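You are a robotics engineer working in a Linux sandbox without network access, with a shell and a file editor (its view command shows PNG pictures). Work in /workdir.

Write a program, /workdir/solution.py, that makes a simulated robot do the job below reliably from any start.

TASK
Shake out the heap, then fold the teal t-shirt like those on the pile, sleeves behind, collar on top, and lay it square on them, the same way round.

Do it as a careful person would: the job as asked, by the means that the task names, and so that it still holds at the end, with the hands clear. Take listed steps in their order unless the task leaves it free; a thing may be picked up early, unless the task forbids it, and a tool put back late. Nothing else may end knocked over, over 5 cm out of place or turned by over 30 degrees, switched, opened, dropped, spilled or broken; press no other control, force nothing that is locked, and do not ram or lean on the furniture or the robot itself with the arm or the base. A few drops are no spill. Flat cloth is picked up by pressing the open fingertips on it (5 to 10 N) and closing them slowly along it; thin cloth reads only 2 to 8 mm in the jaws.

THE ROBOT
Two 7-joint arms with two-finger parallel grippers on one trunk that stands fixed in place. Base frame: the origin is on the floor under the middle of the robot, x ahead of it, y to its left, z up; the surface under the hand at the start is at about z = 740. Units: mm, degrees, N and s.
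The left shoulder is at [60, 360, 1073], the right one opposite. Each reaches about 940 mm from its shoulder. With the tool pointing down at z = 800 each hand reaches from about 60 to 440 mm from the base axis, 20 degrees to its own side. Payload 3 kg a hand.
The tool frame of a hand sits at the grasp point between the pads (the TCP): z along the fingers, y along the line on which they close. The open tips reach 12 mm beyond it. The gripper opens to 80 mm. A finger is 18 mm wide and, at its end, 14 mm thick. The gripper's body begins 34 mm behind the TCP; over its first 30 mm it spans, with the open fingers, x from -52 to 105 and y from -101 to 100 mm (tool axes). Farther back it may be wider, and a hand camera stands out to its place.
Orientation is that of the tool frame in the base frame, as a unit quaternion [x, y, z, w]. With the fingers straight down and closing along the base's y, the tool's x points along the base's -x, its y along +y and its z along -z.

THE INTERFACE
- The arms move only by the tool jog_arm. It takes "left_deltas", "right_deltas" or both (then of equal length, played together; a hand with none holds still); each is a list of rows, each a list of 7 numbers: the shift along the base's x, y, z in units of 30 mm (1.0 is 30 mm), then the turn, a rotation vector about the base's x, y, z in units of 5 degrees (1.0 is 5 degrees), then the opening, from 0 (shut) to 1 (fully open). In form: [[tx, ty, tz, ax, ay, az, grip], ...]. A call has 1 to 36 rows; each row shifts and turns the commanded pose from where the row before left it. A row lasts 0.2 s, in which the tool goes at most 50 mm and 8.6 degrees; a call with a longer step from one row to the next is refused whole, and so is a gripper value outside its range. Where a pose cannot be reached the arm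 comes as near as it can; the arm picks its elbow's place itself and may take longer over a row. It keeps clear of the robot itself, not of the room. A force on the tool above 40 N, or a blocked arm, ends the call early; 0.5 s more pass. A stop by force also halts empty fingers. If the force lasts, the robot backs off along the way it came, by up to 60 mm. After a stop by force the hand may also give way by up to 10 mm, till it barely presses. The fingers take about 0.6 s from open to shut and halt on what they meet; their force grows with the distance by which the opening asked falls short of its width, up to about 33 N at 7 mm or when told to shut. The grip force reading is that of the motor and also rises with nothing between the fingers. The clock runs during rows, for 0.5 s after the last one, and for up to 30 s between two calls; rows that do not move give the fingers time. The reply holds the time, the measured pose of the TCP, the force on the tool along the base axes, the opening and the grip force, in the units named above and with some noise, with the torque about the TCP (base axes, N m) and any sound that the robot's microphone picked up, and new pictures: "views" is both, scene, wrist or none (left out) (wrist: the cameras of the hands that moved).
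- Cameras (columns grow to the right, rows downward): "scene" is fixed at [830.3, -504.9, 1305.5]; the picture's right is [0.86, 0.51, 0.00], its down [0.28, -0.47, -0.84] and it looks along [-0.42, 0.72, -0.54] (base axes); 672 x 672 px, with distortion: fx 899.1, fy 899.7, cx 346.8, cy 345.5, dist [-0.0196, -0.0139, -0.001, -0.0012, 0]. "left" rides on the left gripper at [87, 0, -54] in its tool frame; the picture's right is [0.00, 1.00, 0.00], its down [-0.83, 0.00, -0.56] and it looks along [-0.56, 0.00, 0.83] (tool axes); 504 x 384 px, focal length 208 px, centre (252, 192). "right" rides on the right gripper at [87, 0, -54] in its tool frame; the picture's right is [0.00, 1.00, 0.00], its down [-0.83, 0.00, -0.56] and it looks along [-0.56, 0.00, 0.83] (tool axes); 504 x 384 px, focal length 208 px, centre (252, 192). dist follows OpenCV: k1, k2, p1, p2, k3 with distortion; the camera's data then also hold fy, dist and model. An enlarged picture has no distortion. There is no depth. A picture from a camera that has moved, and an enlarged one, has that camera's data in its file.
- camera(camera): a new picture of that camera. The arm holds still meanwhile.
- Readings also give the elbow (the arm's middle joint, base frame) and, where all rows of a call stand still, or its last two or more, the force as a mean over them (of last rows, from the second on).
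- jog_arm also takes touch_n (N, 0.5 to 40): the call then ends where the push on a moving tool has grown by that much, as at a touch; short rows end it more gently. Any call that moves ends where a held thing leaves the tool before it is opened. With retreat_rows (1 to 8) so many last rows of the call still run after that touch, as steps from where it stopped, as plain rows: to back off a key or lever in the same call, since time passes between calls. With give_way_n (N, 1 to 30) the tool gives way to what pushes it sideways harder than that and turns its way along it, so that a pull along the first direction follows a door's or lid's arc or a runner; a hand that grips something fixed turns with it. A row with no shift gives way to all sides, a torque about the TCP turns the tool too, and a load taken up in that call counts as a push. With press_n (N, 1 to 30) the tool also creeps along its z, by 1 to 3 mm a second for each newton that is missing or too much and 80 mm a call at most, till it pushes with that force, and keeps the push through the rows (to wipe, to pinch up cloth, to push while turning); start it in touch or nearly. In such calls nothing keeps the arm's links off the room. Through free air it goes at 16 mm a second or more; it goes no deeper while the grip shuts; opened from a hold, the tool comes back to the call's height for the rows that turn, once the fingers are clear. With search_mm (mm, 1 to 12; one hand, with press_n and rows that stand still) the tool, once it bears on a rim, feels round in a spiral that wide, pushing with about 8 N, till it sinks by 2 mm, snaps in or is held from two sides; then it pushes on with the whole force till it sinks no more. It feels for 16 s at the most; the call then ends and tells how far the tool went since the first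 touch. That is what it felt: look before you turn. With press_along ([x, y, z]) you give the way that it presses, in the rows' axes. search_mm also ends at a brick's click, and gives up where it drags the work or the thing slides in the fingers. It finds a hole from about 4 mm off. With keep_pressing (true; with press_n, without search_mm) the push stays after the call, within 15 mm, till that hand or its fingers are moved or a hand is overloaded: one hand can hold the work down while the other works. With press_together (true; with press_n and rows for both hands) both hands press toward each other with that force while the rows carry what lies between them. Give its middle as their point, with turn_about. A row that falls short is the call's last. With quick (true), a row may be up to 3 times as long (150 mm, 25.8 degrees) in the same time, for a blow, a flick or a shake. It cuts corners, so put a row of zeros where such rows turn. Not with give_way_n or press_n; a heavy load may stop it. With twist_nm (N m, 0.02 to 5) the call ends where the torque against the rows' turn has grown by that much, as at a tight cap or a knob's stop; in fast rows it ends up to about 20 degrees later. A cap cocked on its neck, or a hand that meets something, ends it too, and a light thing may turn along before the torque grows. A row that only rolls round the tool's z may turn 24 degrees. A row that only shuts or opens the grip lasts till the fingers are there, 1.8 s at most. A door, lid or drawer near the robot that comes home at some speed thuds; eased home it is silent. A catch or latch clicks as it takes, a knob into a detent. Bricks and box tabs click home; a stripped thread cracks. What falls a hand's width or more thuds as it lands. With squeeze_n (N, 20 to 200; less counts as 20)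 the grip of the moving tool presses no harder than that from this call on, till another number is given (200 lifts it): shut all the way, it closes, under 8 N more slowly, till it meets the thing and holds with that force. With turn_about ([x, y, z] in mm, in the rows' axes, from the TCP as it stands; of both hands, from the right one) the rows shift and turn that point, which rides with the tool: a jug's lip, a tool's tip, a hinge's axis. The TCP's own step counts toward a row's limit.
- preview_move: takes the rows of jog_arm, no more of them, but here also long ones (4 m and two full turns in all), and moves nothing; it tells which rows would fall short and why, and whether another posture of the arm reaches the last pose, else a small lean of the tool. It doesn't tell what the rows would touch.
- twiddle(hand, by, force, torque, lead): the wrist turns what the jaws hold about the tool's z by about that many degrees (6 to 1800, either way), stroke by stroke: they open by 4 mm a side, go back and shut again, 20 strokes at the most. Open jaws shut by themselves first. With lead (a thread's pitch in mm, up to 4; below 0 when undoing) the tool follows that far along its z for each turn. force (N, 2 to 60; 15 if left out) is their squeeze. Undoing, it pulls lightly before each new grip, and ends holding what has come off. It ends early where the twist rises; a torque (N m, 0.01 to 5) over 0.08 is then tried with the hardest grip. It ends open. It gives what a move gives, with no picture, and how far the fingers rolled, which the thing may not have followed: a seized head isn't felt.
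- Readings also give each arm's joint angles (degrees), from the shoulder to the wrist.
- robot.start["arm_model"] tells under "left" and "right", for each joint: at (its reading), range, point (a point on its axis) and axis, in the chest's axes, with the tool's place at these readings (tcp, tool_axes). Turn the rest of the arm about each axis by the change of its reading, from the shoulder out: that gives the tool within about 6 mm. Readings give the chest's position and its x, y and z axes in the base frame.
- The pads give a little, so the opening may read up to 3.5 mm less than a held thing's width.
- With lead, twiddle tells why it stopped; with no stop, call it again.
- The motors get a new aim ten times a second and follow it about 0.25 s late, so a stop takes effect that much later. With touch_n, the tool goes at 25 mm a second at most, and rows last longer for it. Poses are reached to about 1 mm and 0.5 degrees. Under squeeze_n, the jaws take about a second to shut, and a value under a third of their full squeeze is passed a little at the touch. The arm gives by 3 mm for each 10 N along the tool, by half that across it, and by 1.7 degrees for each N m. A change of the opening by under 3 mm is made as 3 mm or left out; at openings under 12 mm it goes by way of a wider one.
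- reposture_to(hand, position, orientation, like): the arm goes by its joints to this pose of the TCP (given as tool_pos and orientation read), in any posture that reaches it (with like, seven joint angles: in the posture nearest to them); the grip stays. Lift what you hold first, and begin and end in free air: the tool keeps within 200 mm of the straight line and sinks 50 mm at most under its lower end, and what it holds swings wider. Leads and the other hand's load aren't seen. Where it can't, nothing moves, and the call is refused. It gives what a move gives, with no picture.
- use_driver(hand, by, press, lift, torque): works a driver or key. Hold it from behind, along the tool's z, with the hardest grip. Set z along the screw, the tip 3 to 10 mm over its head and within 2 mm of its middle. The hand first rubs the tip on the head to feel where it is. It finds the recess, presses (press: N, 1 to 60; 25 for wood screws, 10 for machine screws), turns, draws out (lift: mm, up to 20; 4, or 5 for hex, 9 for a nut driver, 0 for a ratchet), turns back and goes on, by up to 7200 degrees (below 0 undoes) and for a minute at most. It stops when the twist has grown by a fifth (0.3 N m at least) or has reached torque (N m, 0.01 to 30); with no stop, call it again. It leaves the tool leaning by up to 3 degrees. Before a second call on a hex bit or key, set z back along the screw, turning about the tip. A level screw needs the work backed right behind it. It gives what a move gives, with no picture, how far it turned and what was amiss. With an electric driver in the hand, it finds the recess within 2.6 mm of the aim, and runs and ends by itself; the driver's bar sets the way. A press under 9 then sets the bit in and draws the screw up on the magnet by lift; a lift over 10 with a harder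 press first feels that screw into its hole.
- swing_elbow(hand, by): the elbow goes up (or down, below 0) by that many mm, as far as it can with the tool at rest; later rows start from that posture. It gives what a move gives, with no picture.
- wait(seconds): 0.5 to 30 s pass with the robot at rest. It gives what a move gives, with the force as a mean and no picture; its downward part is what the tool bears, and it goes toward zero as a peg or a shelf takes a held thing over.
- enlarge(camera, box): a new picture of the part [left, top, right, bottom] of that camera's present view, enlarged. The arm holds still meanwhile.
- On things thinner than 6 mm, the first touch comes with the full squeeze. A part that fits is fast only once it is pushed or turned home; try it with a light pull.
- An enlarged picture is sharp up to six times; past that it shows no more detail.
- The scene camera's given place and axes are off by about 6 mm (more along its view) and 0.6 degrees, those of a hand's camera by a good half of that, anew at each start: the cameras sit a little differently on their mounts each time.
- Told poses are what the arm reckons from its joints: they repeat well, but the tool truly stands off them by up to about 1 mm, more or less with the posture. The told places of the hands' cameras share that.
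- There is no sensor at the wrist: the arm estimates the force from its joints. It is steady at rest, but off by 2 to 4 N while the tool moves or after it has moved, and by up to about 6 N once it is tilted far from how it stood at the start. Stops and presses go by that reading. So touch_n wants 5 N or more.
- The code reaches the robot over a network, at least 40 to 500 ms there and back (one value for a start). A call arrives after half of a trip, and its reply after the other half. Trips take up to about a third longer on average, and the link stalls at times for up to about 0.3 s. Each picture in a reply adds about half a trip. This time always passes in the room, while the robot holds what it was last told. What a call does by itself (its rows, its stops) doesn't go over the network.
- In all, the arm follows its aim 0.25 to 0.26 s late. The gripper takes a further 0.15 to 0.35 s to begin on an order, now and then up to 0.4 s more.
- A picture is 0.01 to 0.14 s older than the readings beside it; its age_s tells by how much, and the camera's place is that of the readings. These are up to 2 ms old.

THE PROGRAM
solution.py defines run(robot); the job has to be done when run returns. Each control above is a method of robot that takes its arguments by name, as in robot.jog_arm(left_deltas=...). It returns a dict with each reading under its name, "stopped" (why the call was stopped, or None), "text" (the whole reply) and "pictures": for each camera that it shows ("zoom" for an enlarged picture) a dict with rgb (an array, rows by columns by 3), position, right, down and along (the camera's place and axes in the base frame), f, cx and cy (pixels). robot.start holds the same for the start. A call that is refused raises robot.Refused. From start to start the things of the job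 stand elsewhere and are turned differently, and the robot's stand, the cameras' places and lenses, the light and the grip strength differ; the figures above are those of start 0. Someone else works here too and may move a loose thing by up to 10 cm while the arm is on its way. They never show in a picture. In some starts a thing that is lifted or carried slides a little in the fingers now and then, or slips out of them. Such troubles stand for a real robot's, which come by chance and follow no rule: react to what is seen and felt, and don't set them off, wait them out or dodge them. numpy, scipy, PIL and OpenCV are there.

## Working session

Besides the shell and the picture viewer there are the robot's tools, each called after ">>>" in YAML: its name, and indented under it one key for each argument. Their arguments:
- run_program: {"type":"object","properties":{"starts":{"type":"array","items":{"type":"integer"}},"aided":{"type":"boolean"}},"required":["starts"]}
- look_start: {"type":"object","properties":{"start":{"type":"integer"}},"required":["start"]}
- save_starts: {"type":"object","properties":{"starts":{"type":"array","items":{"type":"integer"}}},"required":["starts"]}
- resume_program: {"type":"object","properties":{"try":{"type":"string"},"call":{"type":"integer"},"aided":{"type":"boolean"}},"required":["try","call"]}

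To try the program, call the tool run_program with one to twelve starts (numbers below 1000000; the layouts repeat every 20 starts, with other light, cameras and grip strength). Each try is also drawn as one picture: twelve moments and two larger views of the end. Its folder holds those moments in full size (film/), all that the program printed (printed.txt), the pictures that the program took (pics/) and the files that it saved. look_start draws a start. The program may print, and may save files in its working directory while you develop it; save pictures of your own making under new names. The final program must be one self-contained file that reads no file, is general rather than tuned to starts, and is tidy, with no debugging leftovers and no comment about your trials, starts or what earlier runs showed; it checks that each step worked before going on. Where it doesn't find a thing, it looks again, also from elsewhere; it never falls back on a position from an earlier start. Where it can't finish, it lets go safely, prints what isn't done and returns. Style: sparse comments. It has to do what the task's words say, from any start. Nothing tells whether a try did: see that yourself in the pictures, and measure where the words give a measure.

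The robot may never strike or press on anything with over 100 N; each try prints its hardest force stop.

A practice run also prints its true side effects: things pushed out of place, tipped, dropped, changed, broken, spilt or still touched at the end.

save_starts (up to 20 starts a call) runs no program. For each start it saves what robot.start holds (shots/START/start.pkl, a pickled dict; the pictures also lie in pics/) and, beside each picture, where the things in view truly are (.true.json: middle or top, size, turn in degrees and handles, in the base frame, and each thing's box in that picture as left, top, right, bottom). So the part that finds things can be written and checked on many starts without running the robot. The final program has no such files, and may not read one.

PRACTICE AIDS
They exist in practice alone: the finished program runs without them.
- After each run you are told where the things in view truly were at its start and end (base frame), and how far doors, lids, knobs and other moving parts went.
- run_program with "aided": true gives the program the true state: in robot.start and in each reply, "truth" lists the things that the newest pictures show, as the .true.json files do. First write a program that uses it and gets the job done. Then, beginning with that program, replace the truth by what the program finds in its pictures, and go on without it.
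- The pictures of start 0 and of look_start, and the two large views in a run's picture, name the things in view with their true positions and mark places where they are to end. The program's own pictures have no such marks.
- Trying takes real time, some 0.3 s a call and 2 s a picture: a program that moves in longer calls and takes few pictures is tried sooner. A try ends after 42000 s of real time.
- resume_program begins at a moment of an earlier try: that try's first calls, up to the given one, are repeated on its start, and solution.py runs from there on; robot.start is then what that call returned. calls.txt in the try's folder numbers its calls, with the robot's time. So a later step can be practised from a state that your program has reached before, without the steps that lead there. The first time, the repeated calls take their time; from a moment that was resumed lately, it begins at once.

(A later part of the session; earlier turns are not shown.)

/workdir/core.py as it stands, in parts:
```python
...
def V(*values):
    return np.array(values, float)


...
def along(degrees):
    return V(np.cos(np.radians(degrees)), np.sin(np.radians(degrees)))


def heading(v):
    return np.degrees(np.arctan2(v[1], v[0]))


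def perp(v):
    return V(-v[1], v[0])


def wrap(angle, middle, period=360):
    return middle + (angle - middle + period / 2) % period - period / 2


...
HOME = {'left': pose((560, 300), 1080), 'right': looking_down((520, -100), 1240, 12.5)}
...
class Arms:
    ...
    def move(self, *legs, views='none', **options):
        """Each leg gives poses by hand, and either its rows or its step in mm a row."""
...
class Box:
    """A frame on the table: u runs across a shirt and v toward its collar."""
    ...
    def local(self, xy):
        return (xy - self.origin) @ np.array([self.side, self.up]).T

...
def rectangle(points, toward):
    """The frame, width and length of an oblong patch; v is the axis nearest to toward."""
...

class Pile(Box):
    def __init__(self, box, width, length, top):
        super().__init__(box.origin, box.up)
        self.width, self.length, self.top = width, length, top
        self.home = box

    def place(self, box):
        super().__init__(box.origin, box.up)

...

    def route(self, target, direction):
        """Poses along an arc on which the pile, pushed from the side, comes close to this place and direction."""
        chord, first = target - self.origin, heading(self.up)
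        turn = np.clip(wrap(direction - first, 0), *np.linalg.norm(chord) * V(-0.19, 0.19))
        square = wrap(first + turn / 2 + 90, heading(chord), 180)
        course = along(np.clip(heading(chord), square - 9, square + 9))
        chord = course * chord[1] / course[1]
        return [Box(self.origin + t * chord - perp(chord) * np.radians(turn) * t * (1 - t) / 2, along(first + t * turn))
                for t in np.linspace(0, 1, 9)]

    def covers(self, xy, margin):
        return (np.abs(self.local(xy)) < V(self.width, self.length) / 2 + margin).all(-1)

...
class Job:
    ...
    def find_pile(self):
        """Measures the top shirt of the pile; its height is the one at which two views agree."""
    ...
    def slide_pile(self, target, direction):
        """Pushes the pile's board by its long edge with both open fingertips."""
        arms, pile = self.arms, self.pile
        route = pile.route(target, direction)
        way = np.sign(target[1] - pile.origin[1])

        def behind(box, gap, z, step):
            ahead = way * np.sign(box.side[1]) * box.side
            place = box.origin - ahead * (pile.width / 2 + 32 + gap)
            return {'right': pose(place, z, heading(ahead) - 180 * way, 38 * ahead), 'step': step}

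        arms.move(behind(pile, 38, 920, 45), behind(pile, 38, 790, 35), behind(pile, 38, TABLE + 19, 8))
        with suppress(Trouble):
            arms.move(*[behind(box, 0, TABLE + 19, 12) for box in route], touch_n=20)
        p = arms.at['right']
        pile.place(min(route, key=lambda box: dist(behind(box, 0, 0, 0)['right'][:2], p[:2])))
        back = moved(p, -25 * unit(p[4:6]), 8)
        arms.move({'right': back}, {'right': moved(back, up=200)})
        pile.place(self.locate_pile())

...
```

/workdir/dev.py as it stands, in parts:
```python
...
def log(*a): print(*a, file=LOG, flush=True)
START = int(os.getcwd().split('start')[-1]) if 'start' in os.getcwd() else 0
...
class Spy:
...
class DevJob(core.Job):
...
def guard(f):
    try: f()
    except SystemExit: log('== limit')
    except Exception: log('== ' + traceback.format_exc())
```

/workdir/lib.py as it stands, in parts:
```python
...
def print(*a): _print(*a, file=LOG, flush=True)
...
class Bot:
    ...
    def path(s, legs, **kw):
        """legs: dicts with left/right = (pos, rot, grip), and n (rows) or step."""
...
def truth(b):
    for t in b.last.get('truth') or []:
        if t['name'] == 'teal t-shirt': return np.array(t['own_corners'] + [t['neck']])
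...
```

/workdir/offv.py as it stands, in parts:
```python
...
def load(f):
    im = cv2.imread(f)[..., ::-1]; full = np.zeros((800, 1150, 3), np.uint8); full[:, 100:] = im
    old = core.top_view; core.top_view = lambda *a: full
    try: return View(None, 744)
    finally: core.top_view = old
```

```bash
cd /workdir && python3 - <<'E'
s = open('core.py').read()
old = s[s.index('    def route(self, target, direction):'):s.index('    def covers(self, xy, margin):')]
new = '''    def route(self, target, direction):
        """Poses along an arc that leads the pile close to this place and direction, and how far off its middle to push."""
        chord, first = target - self.origin, heading(self.up)
        turn = np.clip(wrap(direction - first, 0), *np.linalg.norm(chord) * V(-0.19, 0.19))
        square = wrap(first + turn / 2 + 90, heading(chord), 180)
        drift = np.clip(heading(chord) - square, -9, 9)
        chord = along(square + drift) * chord[1] / along(square + drift)[1]
        lever = np.clip(np.radians(Q['w'] * drift + Q['c2'] * turn / np.linalg.norm(chord)) - Q['bias'], -Q['max'], Q['max'])
        return [Box(self.origin + t * chord - perp(chord) * np.radians(turn) * t * (1 - t) / 2, along(first + t * turn))
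                for t in np.linspace(0, 1, 9)], lever

'''
s = s.replace(old, new)
s = s.replace("route = pile.route(target, direction)", "route, lever = pile.route(target, direction)")
s = s.replace("place = box.origin - ahead * (pile.width / 2 + 32 + gap)", "place = box.origin - ahead * (pile.width / 2 + 32 + gap) - lever * perp(ahead)")
s = s.replace("class Pile(Box):", "Q = dict(w=130, c2=12000, bias=0, max=60)\n\n\nclass Pile(Box):")
open('core.py', 'w').write(s)
E
cat > solution.py <<'E'
import sys; sys.path.insert(0, '/workdir')
from dev import *
def run(robot):
    j = DevJob(Spy(robot)); a = j.arms
    core.Q.update({0: dict(w=0, c2=0), 4: dict(w=130, c2=12000), 10: dict(w=130, c2=12000, bias=12), 17: dict(w=130, c2=20000, bias=12, max=80),
                   18: dict(w=130, c2=6000, bias=12), 19: dict(w=0, c2=12000, bias=12), 2: dict(w=200, c2=12000, bias=20, max=80), 12: dict(w=130, c2=20000, bias=0, max=80)}[START])
    log('==', core.Q)
    def push(x, y, d):
        r, lever = j.pile.route(V(x, y), d); T = j.robot.truth['folded orange t-shirt']; p0 = j.pile.origin; d0 = heading(j.pile.up)
        core.Job.slide_pile(j, V(x, y), d); p = j.pile
        log('== from %.0f %.0f %.0f plan %.0f %.0f %.0f lever %.0f err %.0f %.0f %.0f' % (*p0, d0, *r[-1].origin, heading(r[-1].up), lever, *(p.origin - r[-1].origin), heading(p.up) - heading(r[-1].up)))
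    def pushes():
        a.move({'left': HOME['left']})
        j.find_pile()
        for t in ((430, -535, -2), (440, -510, 0), (452, -595, 24), (455, -530, -22), (465, -655, 2)):
            push(458, -420, 9); push(*t)
    guard(pushes)
E
```

```text
(no output)
```

>>> run_program:
  starts: [0,4,10,17,18,19,2,12]
  aided: true

```text
start 0: the program ran to its end; ended at 195 s after 62 calls; force stops 0; side effects: pile board was pushed out of place; picture: runs/031_start0/film.png
truly, at the start (base frame, mm): teal t-shirt middle [487.0, -159.0, 772.0], its own corners (two of the hem, then the upper outer ends) [[566.0, -155.0, 741.0], [494.0, -163.0, 741.0], [438.0, -61.0, 741.0], [542.0, -236.0, 741.0]], the middle of its top edge [403.0, -137.0, 745.0], 20% lying open
truly, at the end (base frame, mm): teal t-shirt middle [488.0, -165.0, 766.0], its own corners (two of the hem, then the upper outer ends) [[566.0, -155.0, 741.0], [494.0, -163.0, 741.0], [437.0, -62.0, 741.0], [542.0, -236.0, 741.0]], the middle of its top edge [402.0, -136.0, 745.0], 20% lying open; folded orange t-shirt middle [469.0, -660.0, 779.0], turned -87.0 degrees; folded yellow t-shirt middle [474.0, -653.0, 758.0], turned -90.0 degrees; beige laundry board middle [474.0, -655.0, 744.0], turned -88.0 degrees

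start 4: the program ran to its end; ended at 206 s after 62 calls; force stops 0; side effects: pile board was pushed out of place; picture: runs/031_start4/film.png
truly, at the start (base frame, mm): teal t-shirt middle [487.0, -159.0, 772.0], its own corners (two of the hem, then the upper outer ends) [[566.0, -154.0, 741.0], [494.0, -163.0, 741.0], [438.0, -61.0, 741.0], [542.0, -236.0, 741.0]], the middle of its top edge [403.0, -137.0, 745.0], 20% lying open; folded orange t-shirt middle [446.0, -605.0, 779.0], turned -105.0 degrees; folded yellow t-shirt middle [453.0, -601.0, 758.0], turned -108.0 degrees
truly, at the end (base frame, mm): teal t-shirt middle [550.0, -438.0, 762.0], its own corners (two of the hem, then the upper outer ends) [[636.0, -396.0, 742.0], [566.0, -401.0, 742.0], [496.0, -323.0, 741.0], [607.0, -508.0, 741.0]], the middle of its top edge [460.0, -407.0, 746.0], 22% lying open; folded orange t-shirt middle [448.0, -659.0, 779.0], turned -94.0 degrees; folded yellow t-shirt middle [454.0, -654.0, 758.0], turned -97.0 degrees; beige laundry board middle [453.0, -655.0, 744.0], turned -95.0 degrees

start 10: the program ran to its end; ended at 199 s after 62 calls; force stops 0; side effects: pile board was pushed out of place; picture: runs/031_start10/film.png
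truly, at the start (base frame, mm): teal t-shirt middle [493.0, -141.0, 772.0], its own corners (two of the hem, then the upper outer ends) [[414.0, -145.0, 741.0], [486.0, -137.0, 741.0], [542.0, -239.0, 741.0], [438.0, -64.0, 741.0]], the middle of its top edge [577.0, -163.0, 745.0], 20% lying open
truly, at the end (base frame, mm): teal t-shirt middle [493.0, -141.0, 769.0], its own corners (two of the hem, then the upper outer ends) [[414.0, -145.0, 741.0], [486.0, -137.0, 741.0], [542.0, -239.0, 741.0], [438.0, -64.0, 741.0]], the middle of its top edge [578.0, -164.0, 745.0], 21% lying open; folded orange t-shirt middle [472.0, -658.0, 779.0], turned -87.0 degrees; folded yellow t-shirt middle [477.0, -652.0, 758.0], turned -89.0 degrees; beige laundry board middle [476.0, -653.0, 744.0], turned -88.0 degrees

start 17: the program ran to its end; ended at 195 s after 62 calls; force stops 0; side effects: pile board was pushed out of place; picture: runs/031_start17/film.png
truly, at the start (base frame, mm): teal t-shirt middle [493.0, -141.0, 772.0], its own corners (two of the hem, then the upper outer ends) [[414.0, -145.0, 741.0], [486.0, -137.0, 741.0], [542.0, -239.0, 741.0], [438.0, -64.0, 741.0]], the middle of its top edge [577.0, -163.0, 745.0], 20% lying open
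truly, at the end (base frame, mm): teal t-shirt middle [495.0, -147.0, 767.0], its own corners (two of the hem, then the upper outer ends) [[413.0, -145.0, 741.0], [493.0, -154.0, 741.0], [543.0, -260.0, 741.0], [438.0, -64.0, 741.0]], the middle of its top edge [581.0, -166.0, 745.0], 23% lying open; folded orange t-shirt middle [484.0, -660.0, 779.0], turned -83.0 degrees; folded yellow t-shirt middle [489.0, -653.0, 758.0], turned -85.0 degrees; beige laundry board middle [489.0, -655.0, 744.0], turned -84.0 degrees

start 18: the program ran to its end; ended at 183 s after 62 calls; force stops 2, the hardest at 43 N; side effects: pile board was pushed out of place; picture: runs/031_start18/film.png
truly, at the start (base frame, mm): teal t-shirt middle [487.0, -159.0, 772.0], its own corners (two of the hem, then the upper outer ends) [[566.0, -154.0, 741.0], [494.0, -163.0, 741.0], [438.0, -61.0, 741.0], [542.0, -236.0, 741.0]], the middle of its top edge [403.0, -137.0, 745.0], 20% lying open; folded orange t-shirt middle [483.0, -612.0, 779.0], turned -112.0 degrees; folded yellow t-shirt middle [491.0, -608.0, 758.0], turned -115.0 degrees; beige laundry board middle [490.0, -610.0, 744.0], turned -113.0 degrees
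truly, at the end (base frame, mm): teal t-shirt middle [505.0, -479.0, 758.0], its own corners (two of the hem, then the upper outer ends) [[594.0, -418.0, 742.0], [514.0, -429.0, 742.0], [416.0, -379.0, 741.0], [570.0, -549.0, 741.0]], the middle of its top edge [405.0, -470.0, 747.0], 24% lying open; folded orange t-shirt middle [439.0, -660.0, 779.0], turned -105.0 degrees; folded yellow t-shirt middle [446.0, -655.0, 758.0], turned -107.0 degrees; beige laundry board middle [445.0, -658.0, 744.0], turned -106.0 degrees

start 19: the program ran to its end; ended at 199 s after 62 calls; force stops 0; side effects: pile board was pushed out of place; picture: runs/031_start19/film.png
truly, at the start (base frame, mm): teal t-shirt middle [493.0, -141.0, 772.0], its own corners (two of the hem, then the upper outer ends) [[414.0, -145.0, 741.0], [486.0, -137.0, 741.0], [542.0, -239.0, 741.0], [438.0, -64.0, 741.0]], the middle of its top edge [577.0, -163.0, 745.0], 20% lying open
truly, at the end (base frame, mm): teal t-shirt middle [492.0, -141.0, 768.0], its own corners (two of the hem, then the upper outer ends) [[413.0, -144.0, 741.0], [486.0, -139.0, 741.0], [539.0, -239.0, 741.0], [438.0, -64.0, 741.0]], the middle of its top edge [577.0, -163.0, 745.0], 21% lying open; folded orange t-shirt middle [473.0, -660.0, 779.0], turned -87.0 degrees; folded yellow t-shirt middle [478.0, -653.0, 758.0], turned -90.0 degrees; beige laundry board middle [478.0, -655.0, 744.0], turned -88.0 degrees

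start 2: the program ran to its end; ended at 197 s after 64 calls; force stops 0; side effects: pile board was pushed out of place; picture: runs/031_start2/film.png
truly, at the start (base frame, mm): teal t-shirt middle [493.0, -141.0, 772.0], its own corners (two of the hem, then the upper outer ends) [[414.0, -145.0, 741.0], [486.0, -137.0, 741.0], [542.0, -239.0, 741.0], [438.0, -64.0, 741.0]], the middle of its top edge [577.0, -163.0, 745.0], 20% lying open; folded orange t-shirt middle [464.0, -533.0, 779.0], turned -104.0 degrees; folded yellow t-shirt middle [471.0, -528.0, 758.0], turned -107.0 degrees; foam whipper leaflet middle [994.0, 430.0, 1193.0], turned -90.0 degrees; beige laundry board middle [470.0, -530.0, 744.0], turned -106.0 degrees
truly, at the end (base frame, mm): teal t-shirt middle [493.0, -140.0, 770.0], its own corners (two of the hem, then the upper outer ends) [[414.0, -145.0, 741.0], [486.0, -138.0, 741.0], [541.0, -240.0, 741.0], [438.0, -64.0, 741.0]], the middle of its top edge [577.0, -163.0, 745.0], 21% lying open; folded orange t-shirt middle [467.0, -657.0, 779.0], turned -87.0 degrees; folded yellow t-shirt middle [472.0, -650.0, 758.0], turned -90.0 degrees; beige laundry board middle [472.0, -652.0, 744.0], turned -89.0 degrees; foam whipper leaflet middle [994.0, 430.0, 1193.0], turned -90.0 degrees

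start 12: the program ran to its end; ended at 193 s after 62 calls; force stops 0; side effects: pile board was pushed out of place; picture: runs/031_start12/film.png
truly, at the start (base frame, mm): teal t-shirt middle [493.0, -141.0, 772.0], its own corners (two of the hem, then the upper outer ends) [[414.0, -145.0, 741.0], [486.0, -137.0, 741.0], [542.0, -239.0, 741.0], [438.0, -64.0, 741.0]], the middle of its top edge [577.0, -163.0, 745.0], 20% lying open; folded orange t-shirt middle [434.0, -533.0, 779.0], turned -88.0 degrees; folded yellow t-shirt middle [439.0, -527.0, 758.0], turned -90.0 degrees
truly, at the end (base frame, mm): teal t-shirt middle [493.0, -140.0, 770.0], its own corners (two of the hem, then the upper outer ends) [[414.0, -145.0, 741.0], [486.0, -137.0, 741.0], [543.0, -238.0, 741.0], [438.0, -64.0, 741.0]], the middle of its top edge [577.0, -163.0, 745.0], 20% lying open; folded orange t-shirt middle [470.0, -657.0, 779.0], turned -86.0 degrees; folded yellow t-shirt middle [476.0, -651.0, 758.0], turned -89.0 degrees; beige laundry board middle [475.0, -652.0, 744.0], turned -87.0 degrees
```

```bash
cd /workdir && for s in 0 4 10 17 18 19 2 12; do grep -h '^==' runs/031_start$s/log.txt | grep -v '== pile' | cut -c1-100; done; grep -h STOPPED runs/031_start18/log.txt | cut -c1-250
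```

```text
== {'w': 0, 'c2': 0, 'bias': 0, 'max': 60}
== from 462 -566 17 plan 452 -420 9 lever -0 err -11 -5 5
== from 440 -425 14 plan 435 -535 -2 lever -0 err 4 -2 4
== from 439 -537 2 plan 446 -420 9 lever 0 err -4 -6 2
== from 442 -426 11 plan 440 -510 0 lever -0 err 9 -4 6
== from 449 -514 6 plan 452 -420 9 lever 0 err -7 -8 3
== from 445 -428 12 plan 471 -595 24 lever 0 err 15 3 5
== from 486 -592 29 plan 455 -420 9 lever -0 err -19 -1 11
== from 436 -421 20 plan 455 -530 -1 lever 0 err 1 -1 2
== from 456 -531 1 plan 458 -420 9 lever 0 err -3 -5 2
== from 455 -425 11 plan 465 -655 2 lever -0 err 5 -3 2
== {'w': 130, 'c2': 12000, 'bias': 0, 'max': 60}
== from 450 -602 -15 plan 458 -420 9 lever 28 err -10 -7 4
== from 448 -427 13 plan 442 -535 -2 lever -49 err 0 -1 1
== from 442 -536 -1 plan 452 -420 9 lever -3 err -5 -5 2
== from 447 -425 11 plan 442 -510 0 lever -47 err -1 -2 0
== from 441 -512 0 plan 448 -420 9 lever -0 err -5 -5 2
== from 443 -425 11 plan 469 -595 24 lever -5 err 10 1 2
== from 479 -594 26 plan 452 -420 9 lever -41 err 6 -4 -1
== from 458 -424 8 plan 455 -530 -12 lever -38 err 1 -1 2
== from 456 -531 -10 plan 458 -420 9 lever 35 err -9 -6 3
== from 449 -426 12 plan 465 -655 2 lever -17 err -14 -2 -5
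== {'w': 130, 'c2': 12000, 'bias': 12, 'max': 60}
== from 433 -573 -1 plan 447 -420 9 lever -18 err -6 -8 2
== from 441 -428 11 plan 432 -535 -2 lever -58 err -7 -3 -3
== from 426 -538 -5 plan 440 -420 9 lever -8 err -10 -5 4
== from 430 -425 13 plan 440 -510 0 lever -42 err -2 -5 1
== from 438 -515 1 plan 445 -420 9 lever -14 err -6 -6 3
== from 440 -426 12 plan 466 -595 24 lever -17 err 9 -1 2
== from 475 -596 26 plan 448 -420 9 lever -53 err 25 -4 -11
== from 473 -424 -2 plan 455 -530 -22 lever -44 err 0 -4 2
== from 455 -534 -20 plan 458 -420 1 lever 46 err -12 -4 5
== from 446 -424 6 plan 465 -655 2 lever -14 err 4 -3 2
== {'w': 130, 'c2': 20000, 'bias': 12, 'max': 80}
== from 465 -609 2 plan 458 -420 9 lever -7 err -4 -2 0
== from 454 -422 9 plan 443 -535 -2 lever -67 err -11 3 -4
== from 432 -532 -6 plan 447 -420 9 lever 14 err -8 -7 3
== from 439 -427 12 plan 440 -510 0 lever -73 err -1 -2 1
== from 439 -512 1 plan 445 -420 9 lever -3 err -8 -5 3
== from 437 -425 12 plan 464 -595 24 lever -8 err 16 4 5
== from 480 -591 29 plan 450 -420 9 lever -73 err 30 -8 -14
== from 480 -428 -5 plan 455 -530 -22 lever -68 err -3 -2 0
== from 452 -532 -22 plan 458 -420 -1 lever 72 err -9 -4 3
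== from 449 -424 3 plan 465 -655 2 lever -10 err 15 -4 6
== {'w': 130, 'c2': 6000, 'bias': 12, 'max': 60}
== from 477 -610 -21 plan 467 -420 9 lever 25 err -6 -7 2
== from 461 -427 11 plan 453 -535 -2 lever -45 err 2 -2 2
== from 455 -537 0 plan 458 -420 9 lever -18 err 5 -4 -4
== from 463 -424 5 plan 453 -510 0 lever -39 err 0 -4 -0
== from 453 -514 -0 plan 458 -420 9 lever -18 err -5 -6 2
== from 453 -426 11 plan 478 -595 24 lever -25 err -13 79 -6
== from 465 -516 18 plan 458 -420 9 lever -42 err 10 -7 -4
== from 467 -427 5 plan 455 -530 -14 lever -37 err 13 101 19
== from 468 -429 5 plan 465 -420 7 lever 37 err 2 -4 -1
== from 467 -424 6 plan 465 -655 2 lever -25 err -32 -4 -16
== {'w': 0, 'c2': 12000, 'bias': 12, 'max': 60}
== from 460 -567 -1 plan 458 -420 9 lever 2 err -5 -3 2
== from 453 -423 11 plan 444 -535 -2 lever -36 err -3 -2 -1
== from 441 -537 -3 plan 453 -420 9 lever 9 err -3 -2 1
== from 450 -422 10 plan 444 -510 0 lever -36 err -4 -3 -0
== from 440 -513 -0 plan 447 -420 9 lever 8 err -9 -4 3
== from 438 -424 12 plan 466 -595 24 lever 2 err 11 5 4
== from 476 -590 28 plan 448 -420 9 lever -35 err 6 -2 -2
== from 454 -422 7 plan 455 -530 -14 lever -52 err -3 0 1
== from 452 -530 -13 plan 458 -420 8 lever 28 err -6 -2 2
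== from 452 -422 10 plan 465 -655 2 lever -19 err 2 -2 1
== {'w': 200, 'c2': 12000, 'bias': 20, 'max': 80}
== from 463 -535 -13 plan 458 -420 8 lever 37 err -10 -11 3
== from 448 -431 11 plan 440 -535 -2 lever -79 err -12 -2 -6
== from 429 -537 -8 plan 446 -420 9 lever -22 err -7 -11 2
== from 439 -431 11 plan 440 -510 -0 lever -65 err -0 -4 0
== from 440 -514 0 plan 447 -420 9 lever -32 err 1 -8 -2
== from 448 -428 7 plan 467 -595 24 lever -30 err 8 -1 2
== from 475 -596 26 plan 449 -420 9 lever -71 err 46 -18 -21
== from 494 -438 -12 plan 455 -530 -22 lever -64 err -1 -3 -0
== from 454 -533 -22 plan 458 -420 -0 lever 51 err -8 -9 2
== from 450 -429 2 plan 465 -655 2 lever -13 err 1 -4 2
== {'w': 130, 'c2': 20000, 'bias': 0, 'max': 80}
== from 432 -538 3 plan 438 -420 9 lever -3 err -4 -11 2
== from 434 -431 11 plan 430 -535 -2 lever -59 err 2 -8 1
== from 432 -543 -1 plan 443 -420 9 lever 8 err -15 -10 6
== from 427 -430 15 plan 440 -510 0 lever -60 err 0 -6 1
== from 440 -516 1 plan 447 -420 9 lever 9 err -9 -12 3
== from 439 -432 12 plan 465 -595 24 lever 4 err 13 -3 4
== from 478 -598 28 plan 448 -420 9 lever -58 err 26 -9 -11
== from 474 -429 -2 plan 455 -530 -22 lever -64 err -0 -7 2
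== from 455 -537 -20 plan 458 -420 3 lever 80 err -14 -12 5
== from 444 -432 7 plan 465 -655 2 lever -7 err 4 -7 3
39 slide_pile jog_ t=112(208) |560 300 1080 F2 w79.9 q1,126 |447 -385 762 F7 w79.9 q-4,148 STOPPED stopped in row 14 (right hand): the force on the tool passed its limit at 40 N (the readings are from after the stop); the commanded pose is now the me
49 slide_pile jog_ t=141(68) |560 300 1080 F2 w79.9 q1,126 |494 -272 769 F11 w79.9 q0,134 STOPPED stopped in row 3 (right hand): the force on the tool passed its limit at 43 N (the readings are from after the stop); the commanded pose is now the meas
```

```bash
cd /workdir && for d in runs/029_start*; do grep -B3 '^== top.* off' $d/log.txt | grep ' T ' | tail -1 | cut -c1-160; done; cat offv.py; cat > tstack.py <<'E'
import sys, glob, re
from offv import *
run = sys.argv[1]
def stats(f, toward):
    v = load(f); box, w, l = rectangle(v.points, toward); uv = box.local(v.points)
    lo, hi = np.percentile(uv, [0.1, 99.9], 0)
    return box, 'w %.0f l %.0f stick %.0f %.0f fill %.2f' % (w, l, -lo[0] - w / 2, hi[0] - w / 2, len(uv) / np.prod(hi - lo))
for d in sorted(glob.glob(f'runs/{run}_start*')):
    L = open(d + '/log.txt').read(); k = int(re.findall(r'== top(\d+) area \d+ off', L)[-1])
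    print(d[-2:], 'packet', stats(f'{d}/top{k-1:02d}.png', -X)[1], '| stack', stats(f'{d}/top{k:02d}.png', X)[1], re.findall(r'== top\d+ area \d+ (off.*)', L)[-1])
E
python3 tstack.py 029; python3 - <<'E'
import json,glob
f=sorted(glob.glob('/workdir/runs/029_start44/pics/*'))[-12:]; print(f)
print(open([x for x in f if x.endswith('.json')][-1]).read()[:1500])
E
```

```text
138 view.picture came T (505 -299 795) (534 -406 794) (478 -408 799) (454 -319 799) (561 -366 791) 0.29 top 823.0
149 view.picture came T (530 -308 796) (533 -409 797) (476 -430 801) (459 -315 806) (566 -384 791) 0.29 top 826.0
147 view.picture came T (504 -303 796) (537 -398 798) (469 -412 799) (461 -306 801) (555 -364 791) 0.29 top 823.0
136 view.picture came T (516 -313 796) (536 -402 801) (482 -443 805) (466 -296 804) (568 -368 790) 0.3 top 827.0
144 view.picture came T (530 -308 795) (552 -423 795) (470 -430 810) (470 -320 799) (573 -366 791) 0.29 top 828.0
248 view.picture came T (529 -324 795) (548 -414 795) (497 -409 809) (476 -318 805) (571 -382 791) 0.27 top 825.0
144 view.picture came T (532 -334 794) (534 -414 794) (478 -430 805) (474 -333 801) (553 -363 791) 0.27 top 828.0
147 view.picture came T (485 -268 790) (522 -407 795) (481 -413 805) (451 -318 806) (566 -373 787) 0.31 top 828.0
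163 view.picture came T (523 -310 794) (529 -432 797) (471 -441 801) (488 -318 801) (573 -378 790) 0.3 top 825.0
150 view.picture came T (525 -306 796) (545 -387 797) (501 -420 799) (436 -364 794) (564 -359 791) 0.28 top 825.0
136 view.picture came T (505 -298 794) (537 -392 795) (478 -426 799) (455 -314 799) (560 -354 791) 0.28 top 824.0
137 view.picture came T (531 -303 794) (551 -411 800) (458 -417 814) (482 -297 798) (578 -374 791) 0.28 top 826.0
import cv2, numpy as np, core
from core import *
def load(f):
    im = cv2.imread(f)[..., ::-1]; full = np.zeros((800, 1150, 3), np.uint8); full[:, 100:] = im
    old = core.top_view; core.top_view = lambda *a: full
    try: return View(None, 744)
    finally: core.top_view = old
40 packet w 172 l 219 stick 1 1 fill 0.95 | stack w 185 l 233 stick 3 2 fill 0.92 off -6 0 turn 3 185.3 232.4 over l/near/r/far 8 4 -7 3
42 packet w 188 l 217 stick 0 1 fill 0.95 | stack w 189 l 229 stick 2 1 fill 0.93 off 0 -5 turn -0 189.0 229.1 over l/near/r/far 2 7 1 -2
43 packet w 190 l 217 stick 1 1 fill 0.95 | stack w 193 l 228 stick 3 3 fill 0.93 off -3 3 turn 1 193.1 228.2 over l/near/r/far 10 -0 2 5
44 packet w 194 l 225 stick 0 1 fill 0.95 | stack w 192 l 231 stick 1 2 fill 0.94 off -1 3 turn 1 192.0 231.4 over l/near/r/far 5 -1 3 5
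45 packet w 189 l 217 stick 1 1 fill 0.96 | stack w 192 l 226 stick 2 1 fill 0.94 off -2 3 turn 0 192.3 226.0 over l/near/r/far 6 -4 2 4
47 packet w 177 l 213 stick 1 1 fill 0.95 | stack w 179 l 224 stick 2 1 fill 0.94 off -0 -3 turn -0 179.2 224.2 over l/near/r/far -2 1 -3 -3
49 packet w 176 l 212 stick 0 1 fill 0.95 | stack w 179 l 222 stick 1 5 fill 0.93 off -2 -15 turn -3 178.7 221.6 over l/near/r/far -1 13 -1 -15
51 packet w 190 l 224 stick 3 4 fill 0.92 | stack w 193 l 233 stick 3 1 fill 0.93 off -5 3 turn 0 192.8 232.5 over l/near/r/far 12 0 -2 7
54 packet w 186 l 225 stick 2 3 fill 0.92 | stack w 190 l 238 stick 4 3 fill 0.89 off 0 5 turn -1 189.7 238.3 over l/near/r/far 3 2 5 13
56 packet w 182 l 215 stick 0 1 fill 0.96 | stack w 182 l 225 stick 2 2 fill 0.95 off -4 -7 turn 3 181.7 224.9 over l/near/r/far 7 7 -3 -5
57 packet w 178 l 217 stick 2 1 fill 0.95 | stack w 184 l 227 stick 4 4 fill 0.92 off -7 2 turn 1 184.4 227.2 over l/near/r/far 11 -1 -5 4
58 packet w 182 l 217 stick 1 1 fill 0.95 | stack w 184 l 227 stick 4 3 fill 0.91 off -7 2 turn 1 184.1 227.0 over l/near/r/far 10 -2 -4 3
['/workdir/runs/029_start44/pics/160_right.json', '/workdir/runs/029_start44/pics/160_right.png', '/workdir/runs/029_start44/pics/162_right.json', '/workdir/runs/029_start44/pics/162_right.png', '/workdir/runs/029_start44/pics/164_right.json', '/workdir/runs/029_start44/pics/164_right.png', '/workdir/runs/029_start44/pics/168_right.json', '/workdir/runs/029_start44/pics/168_right.png', '/workdir/runs/029_start44/pics/169_zoom.json', '/workdir/runs/029_start44/pics/169_zoom.png', '/workdir/runs/029_start44/pics/175_right.json', '/workdir/runs/029_start44/pics/175_right.png']
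{"position": [445.5, -603.6, 1159.1], "right": [0.0042, 1.0, -0.001], "down": [1.0, -0.0042, 0.0003], "along": [0.0003, -0.001, -1.0], "f": 207.5, "cx": 252.0, "cy": 192.0, "age_s": 0.025}
```

```bash
cd /workdir && python3 - <<'E'
import cv2, numpy as np
im=cv2.imread('runs/029_start44/film.png'); print(im.shape)
h=im.shape[0]
cv2.imwrite('pics/m.png', im[int(h*0.5):])
E
python3 - <<'E'
import glob
print(sorted(glob.glob('/workdir/runs/029_start44/pics/*png'))[-22:])
E
```

```text
(1000, 1280, 3)
['/workdir/runs/029_start44/pics/128_right.png', '/workdir/runs/029_start44/pics/129_zoom.png', '/workdir/runs/029_start44/pics/131_right.png', '/workdir/runs/029_start44/pics/137_right.png', '/workdir/runs/029_start44/pics/139_right.png', '/workdir/runs/029_start44/pics/140_zoom.png', '/workdir/runs/029_start44/pics/142_right.png', '/workdir/runs/029_start44/pics/144_right.png', '/workdir/runs/029_start44/pics/145_left.png', '/workdir/runs/029_start44/pics/145_right.png', '/workdir/runs/029_start44/pics/151_right.png', '/workdir/runs/029_start44/pics/152_left.png', '/workdir/runs/029_start44/pics/152_right.png', '/workdir/runs/029_start44/pics/153_right.png', '/workdir/runs/029_start44/pics/156_right.png', '/workdir/runs/029_start44/pics/158_right.png', '/workdir/runs/029_start44/pics/160_right.png', '/workdir/runs/029_start44/pics/162_right.png', '/workdir/runs/029_start44/pics/164_right.png', '/workdir/runs/029_start44/pics/168_right.png', '/workdir/runs/029_start44/pics/169_zoom.png', '/workdir/runs/029_start44/pics/175_right.png']
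```

View /workdir/pics/m.png

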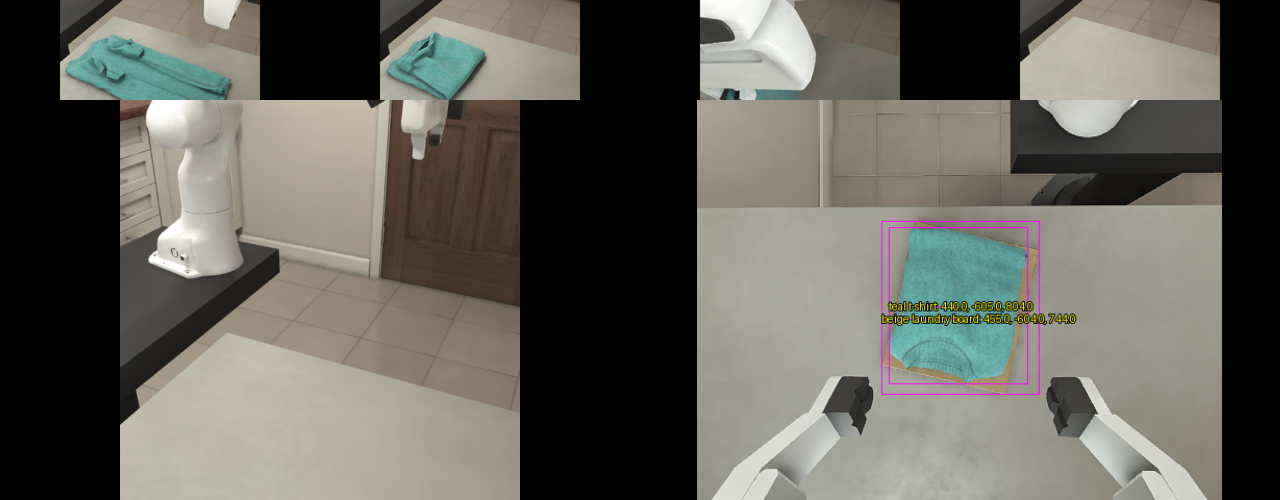

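```bash
cd /workdir && python3 - <<'E'
import cv2, numpy as np, glob
ims=[]
for s in (44,51,58):
    fs=sorted(glob.glob(f'runs/029_start{s}/pics/*png')); z=[i for i,f in enumerate(fs) if 'zoom' in f][-1]
    row=[cv2.imread(f) for f in (fs[z-3],fs[z-2])]+[cv2.resize(cv2.imread(fs[z]),(504,384))]
    ims.append(np.hstack(row))
cv2.imwrite('pics/m.png', np.vstack(ims))
E
```

```text
(no output)
```

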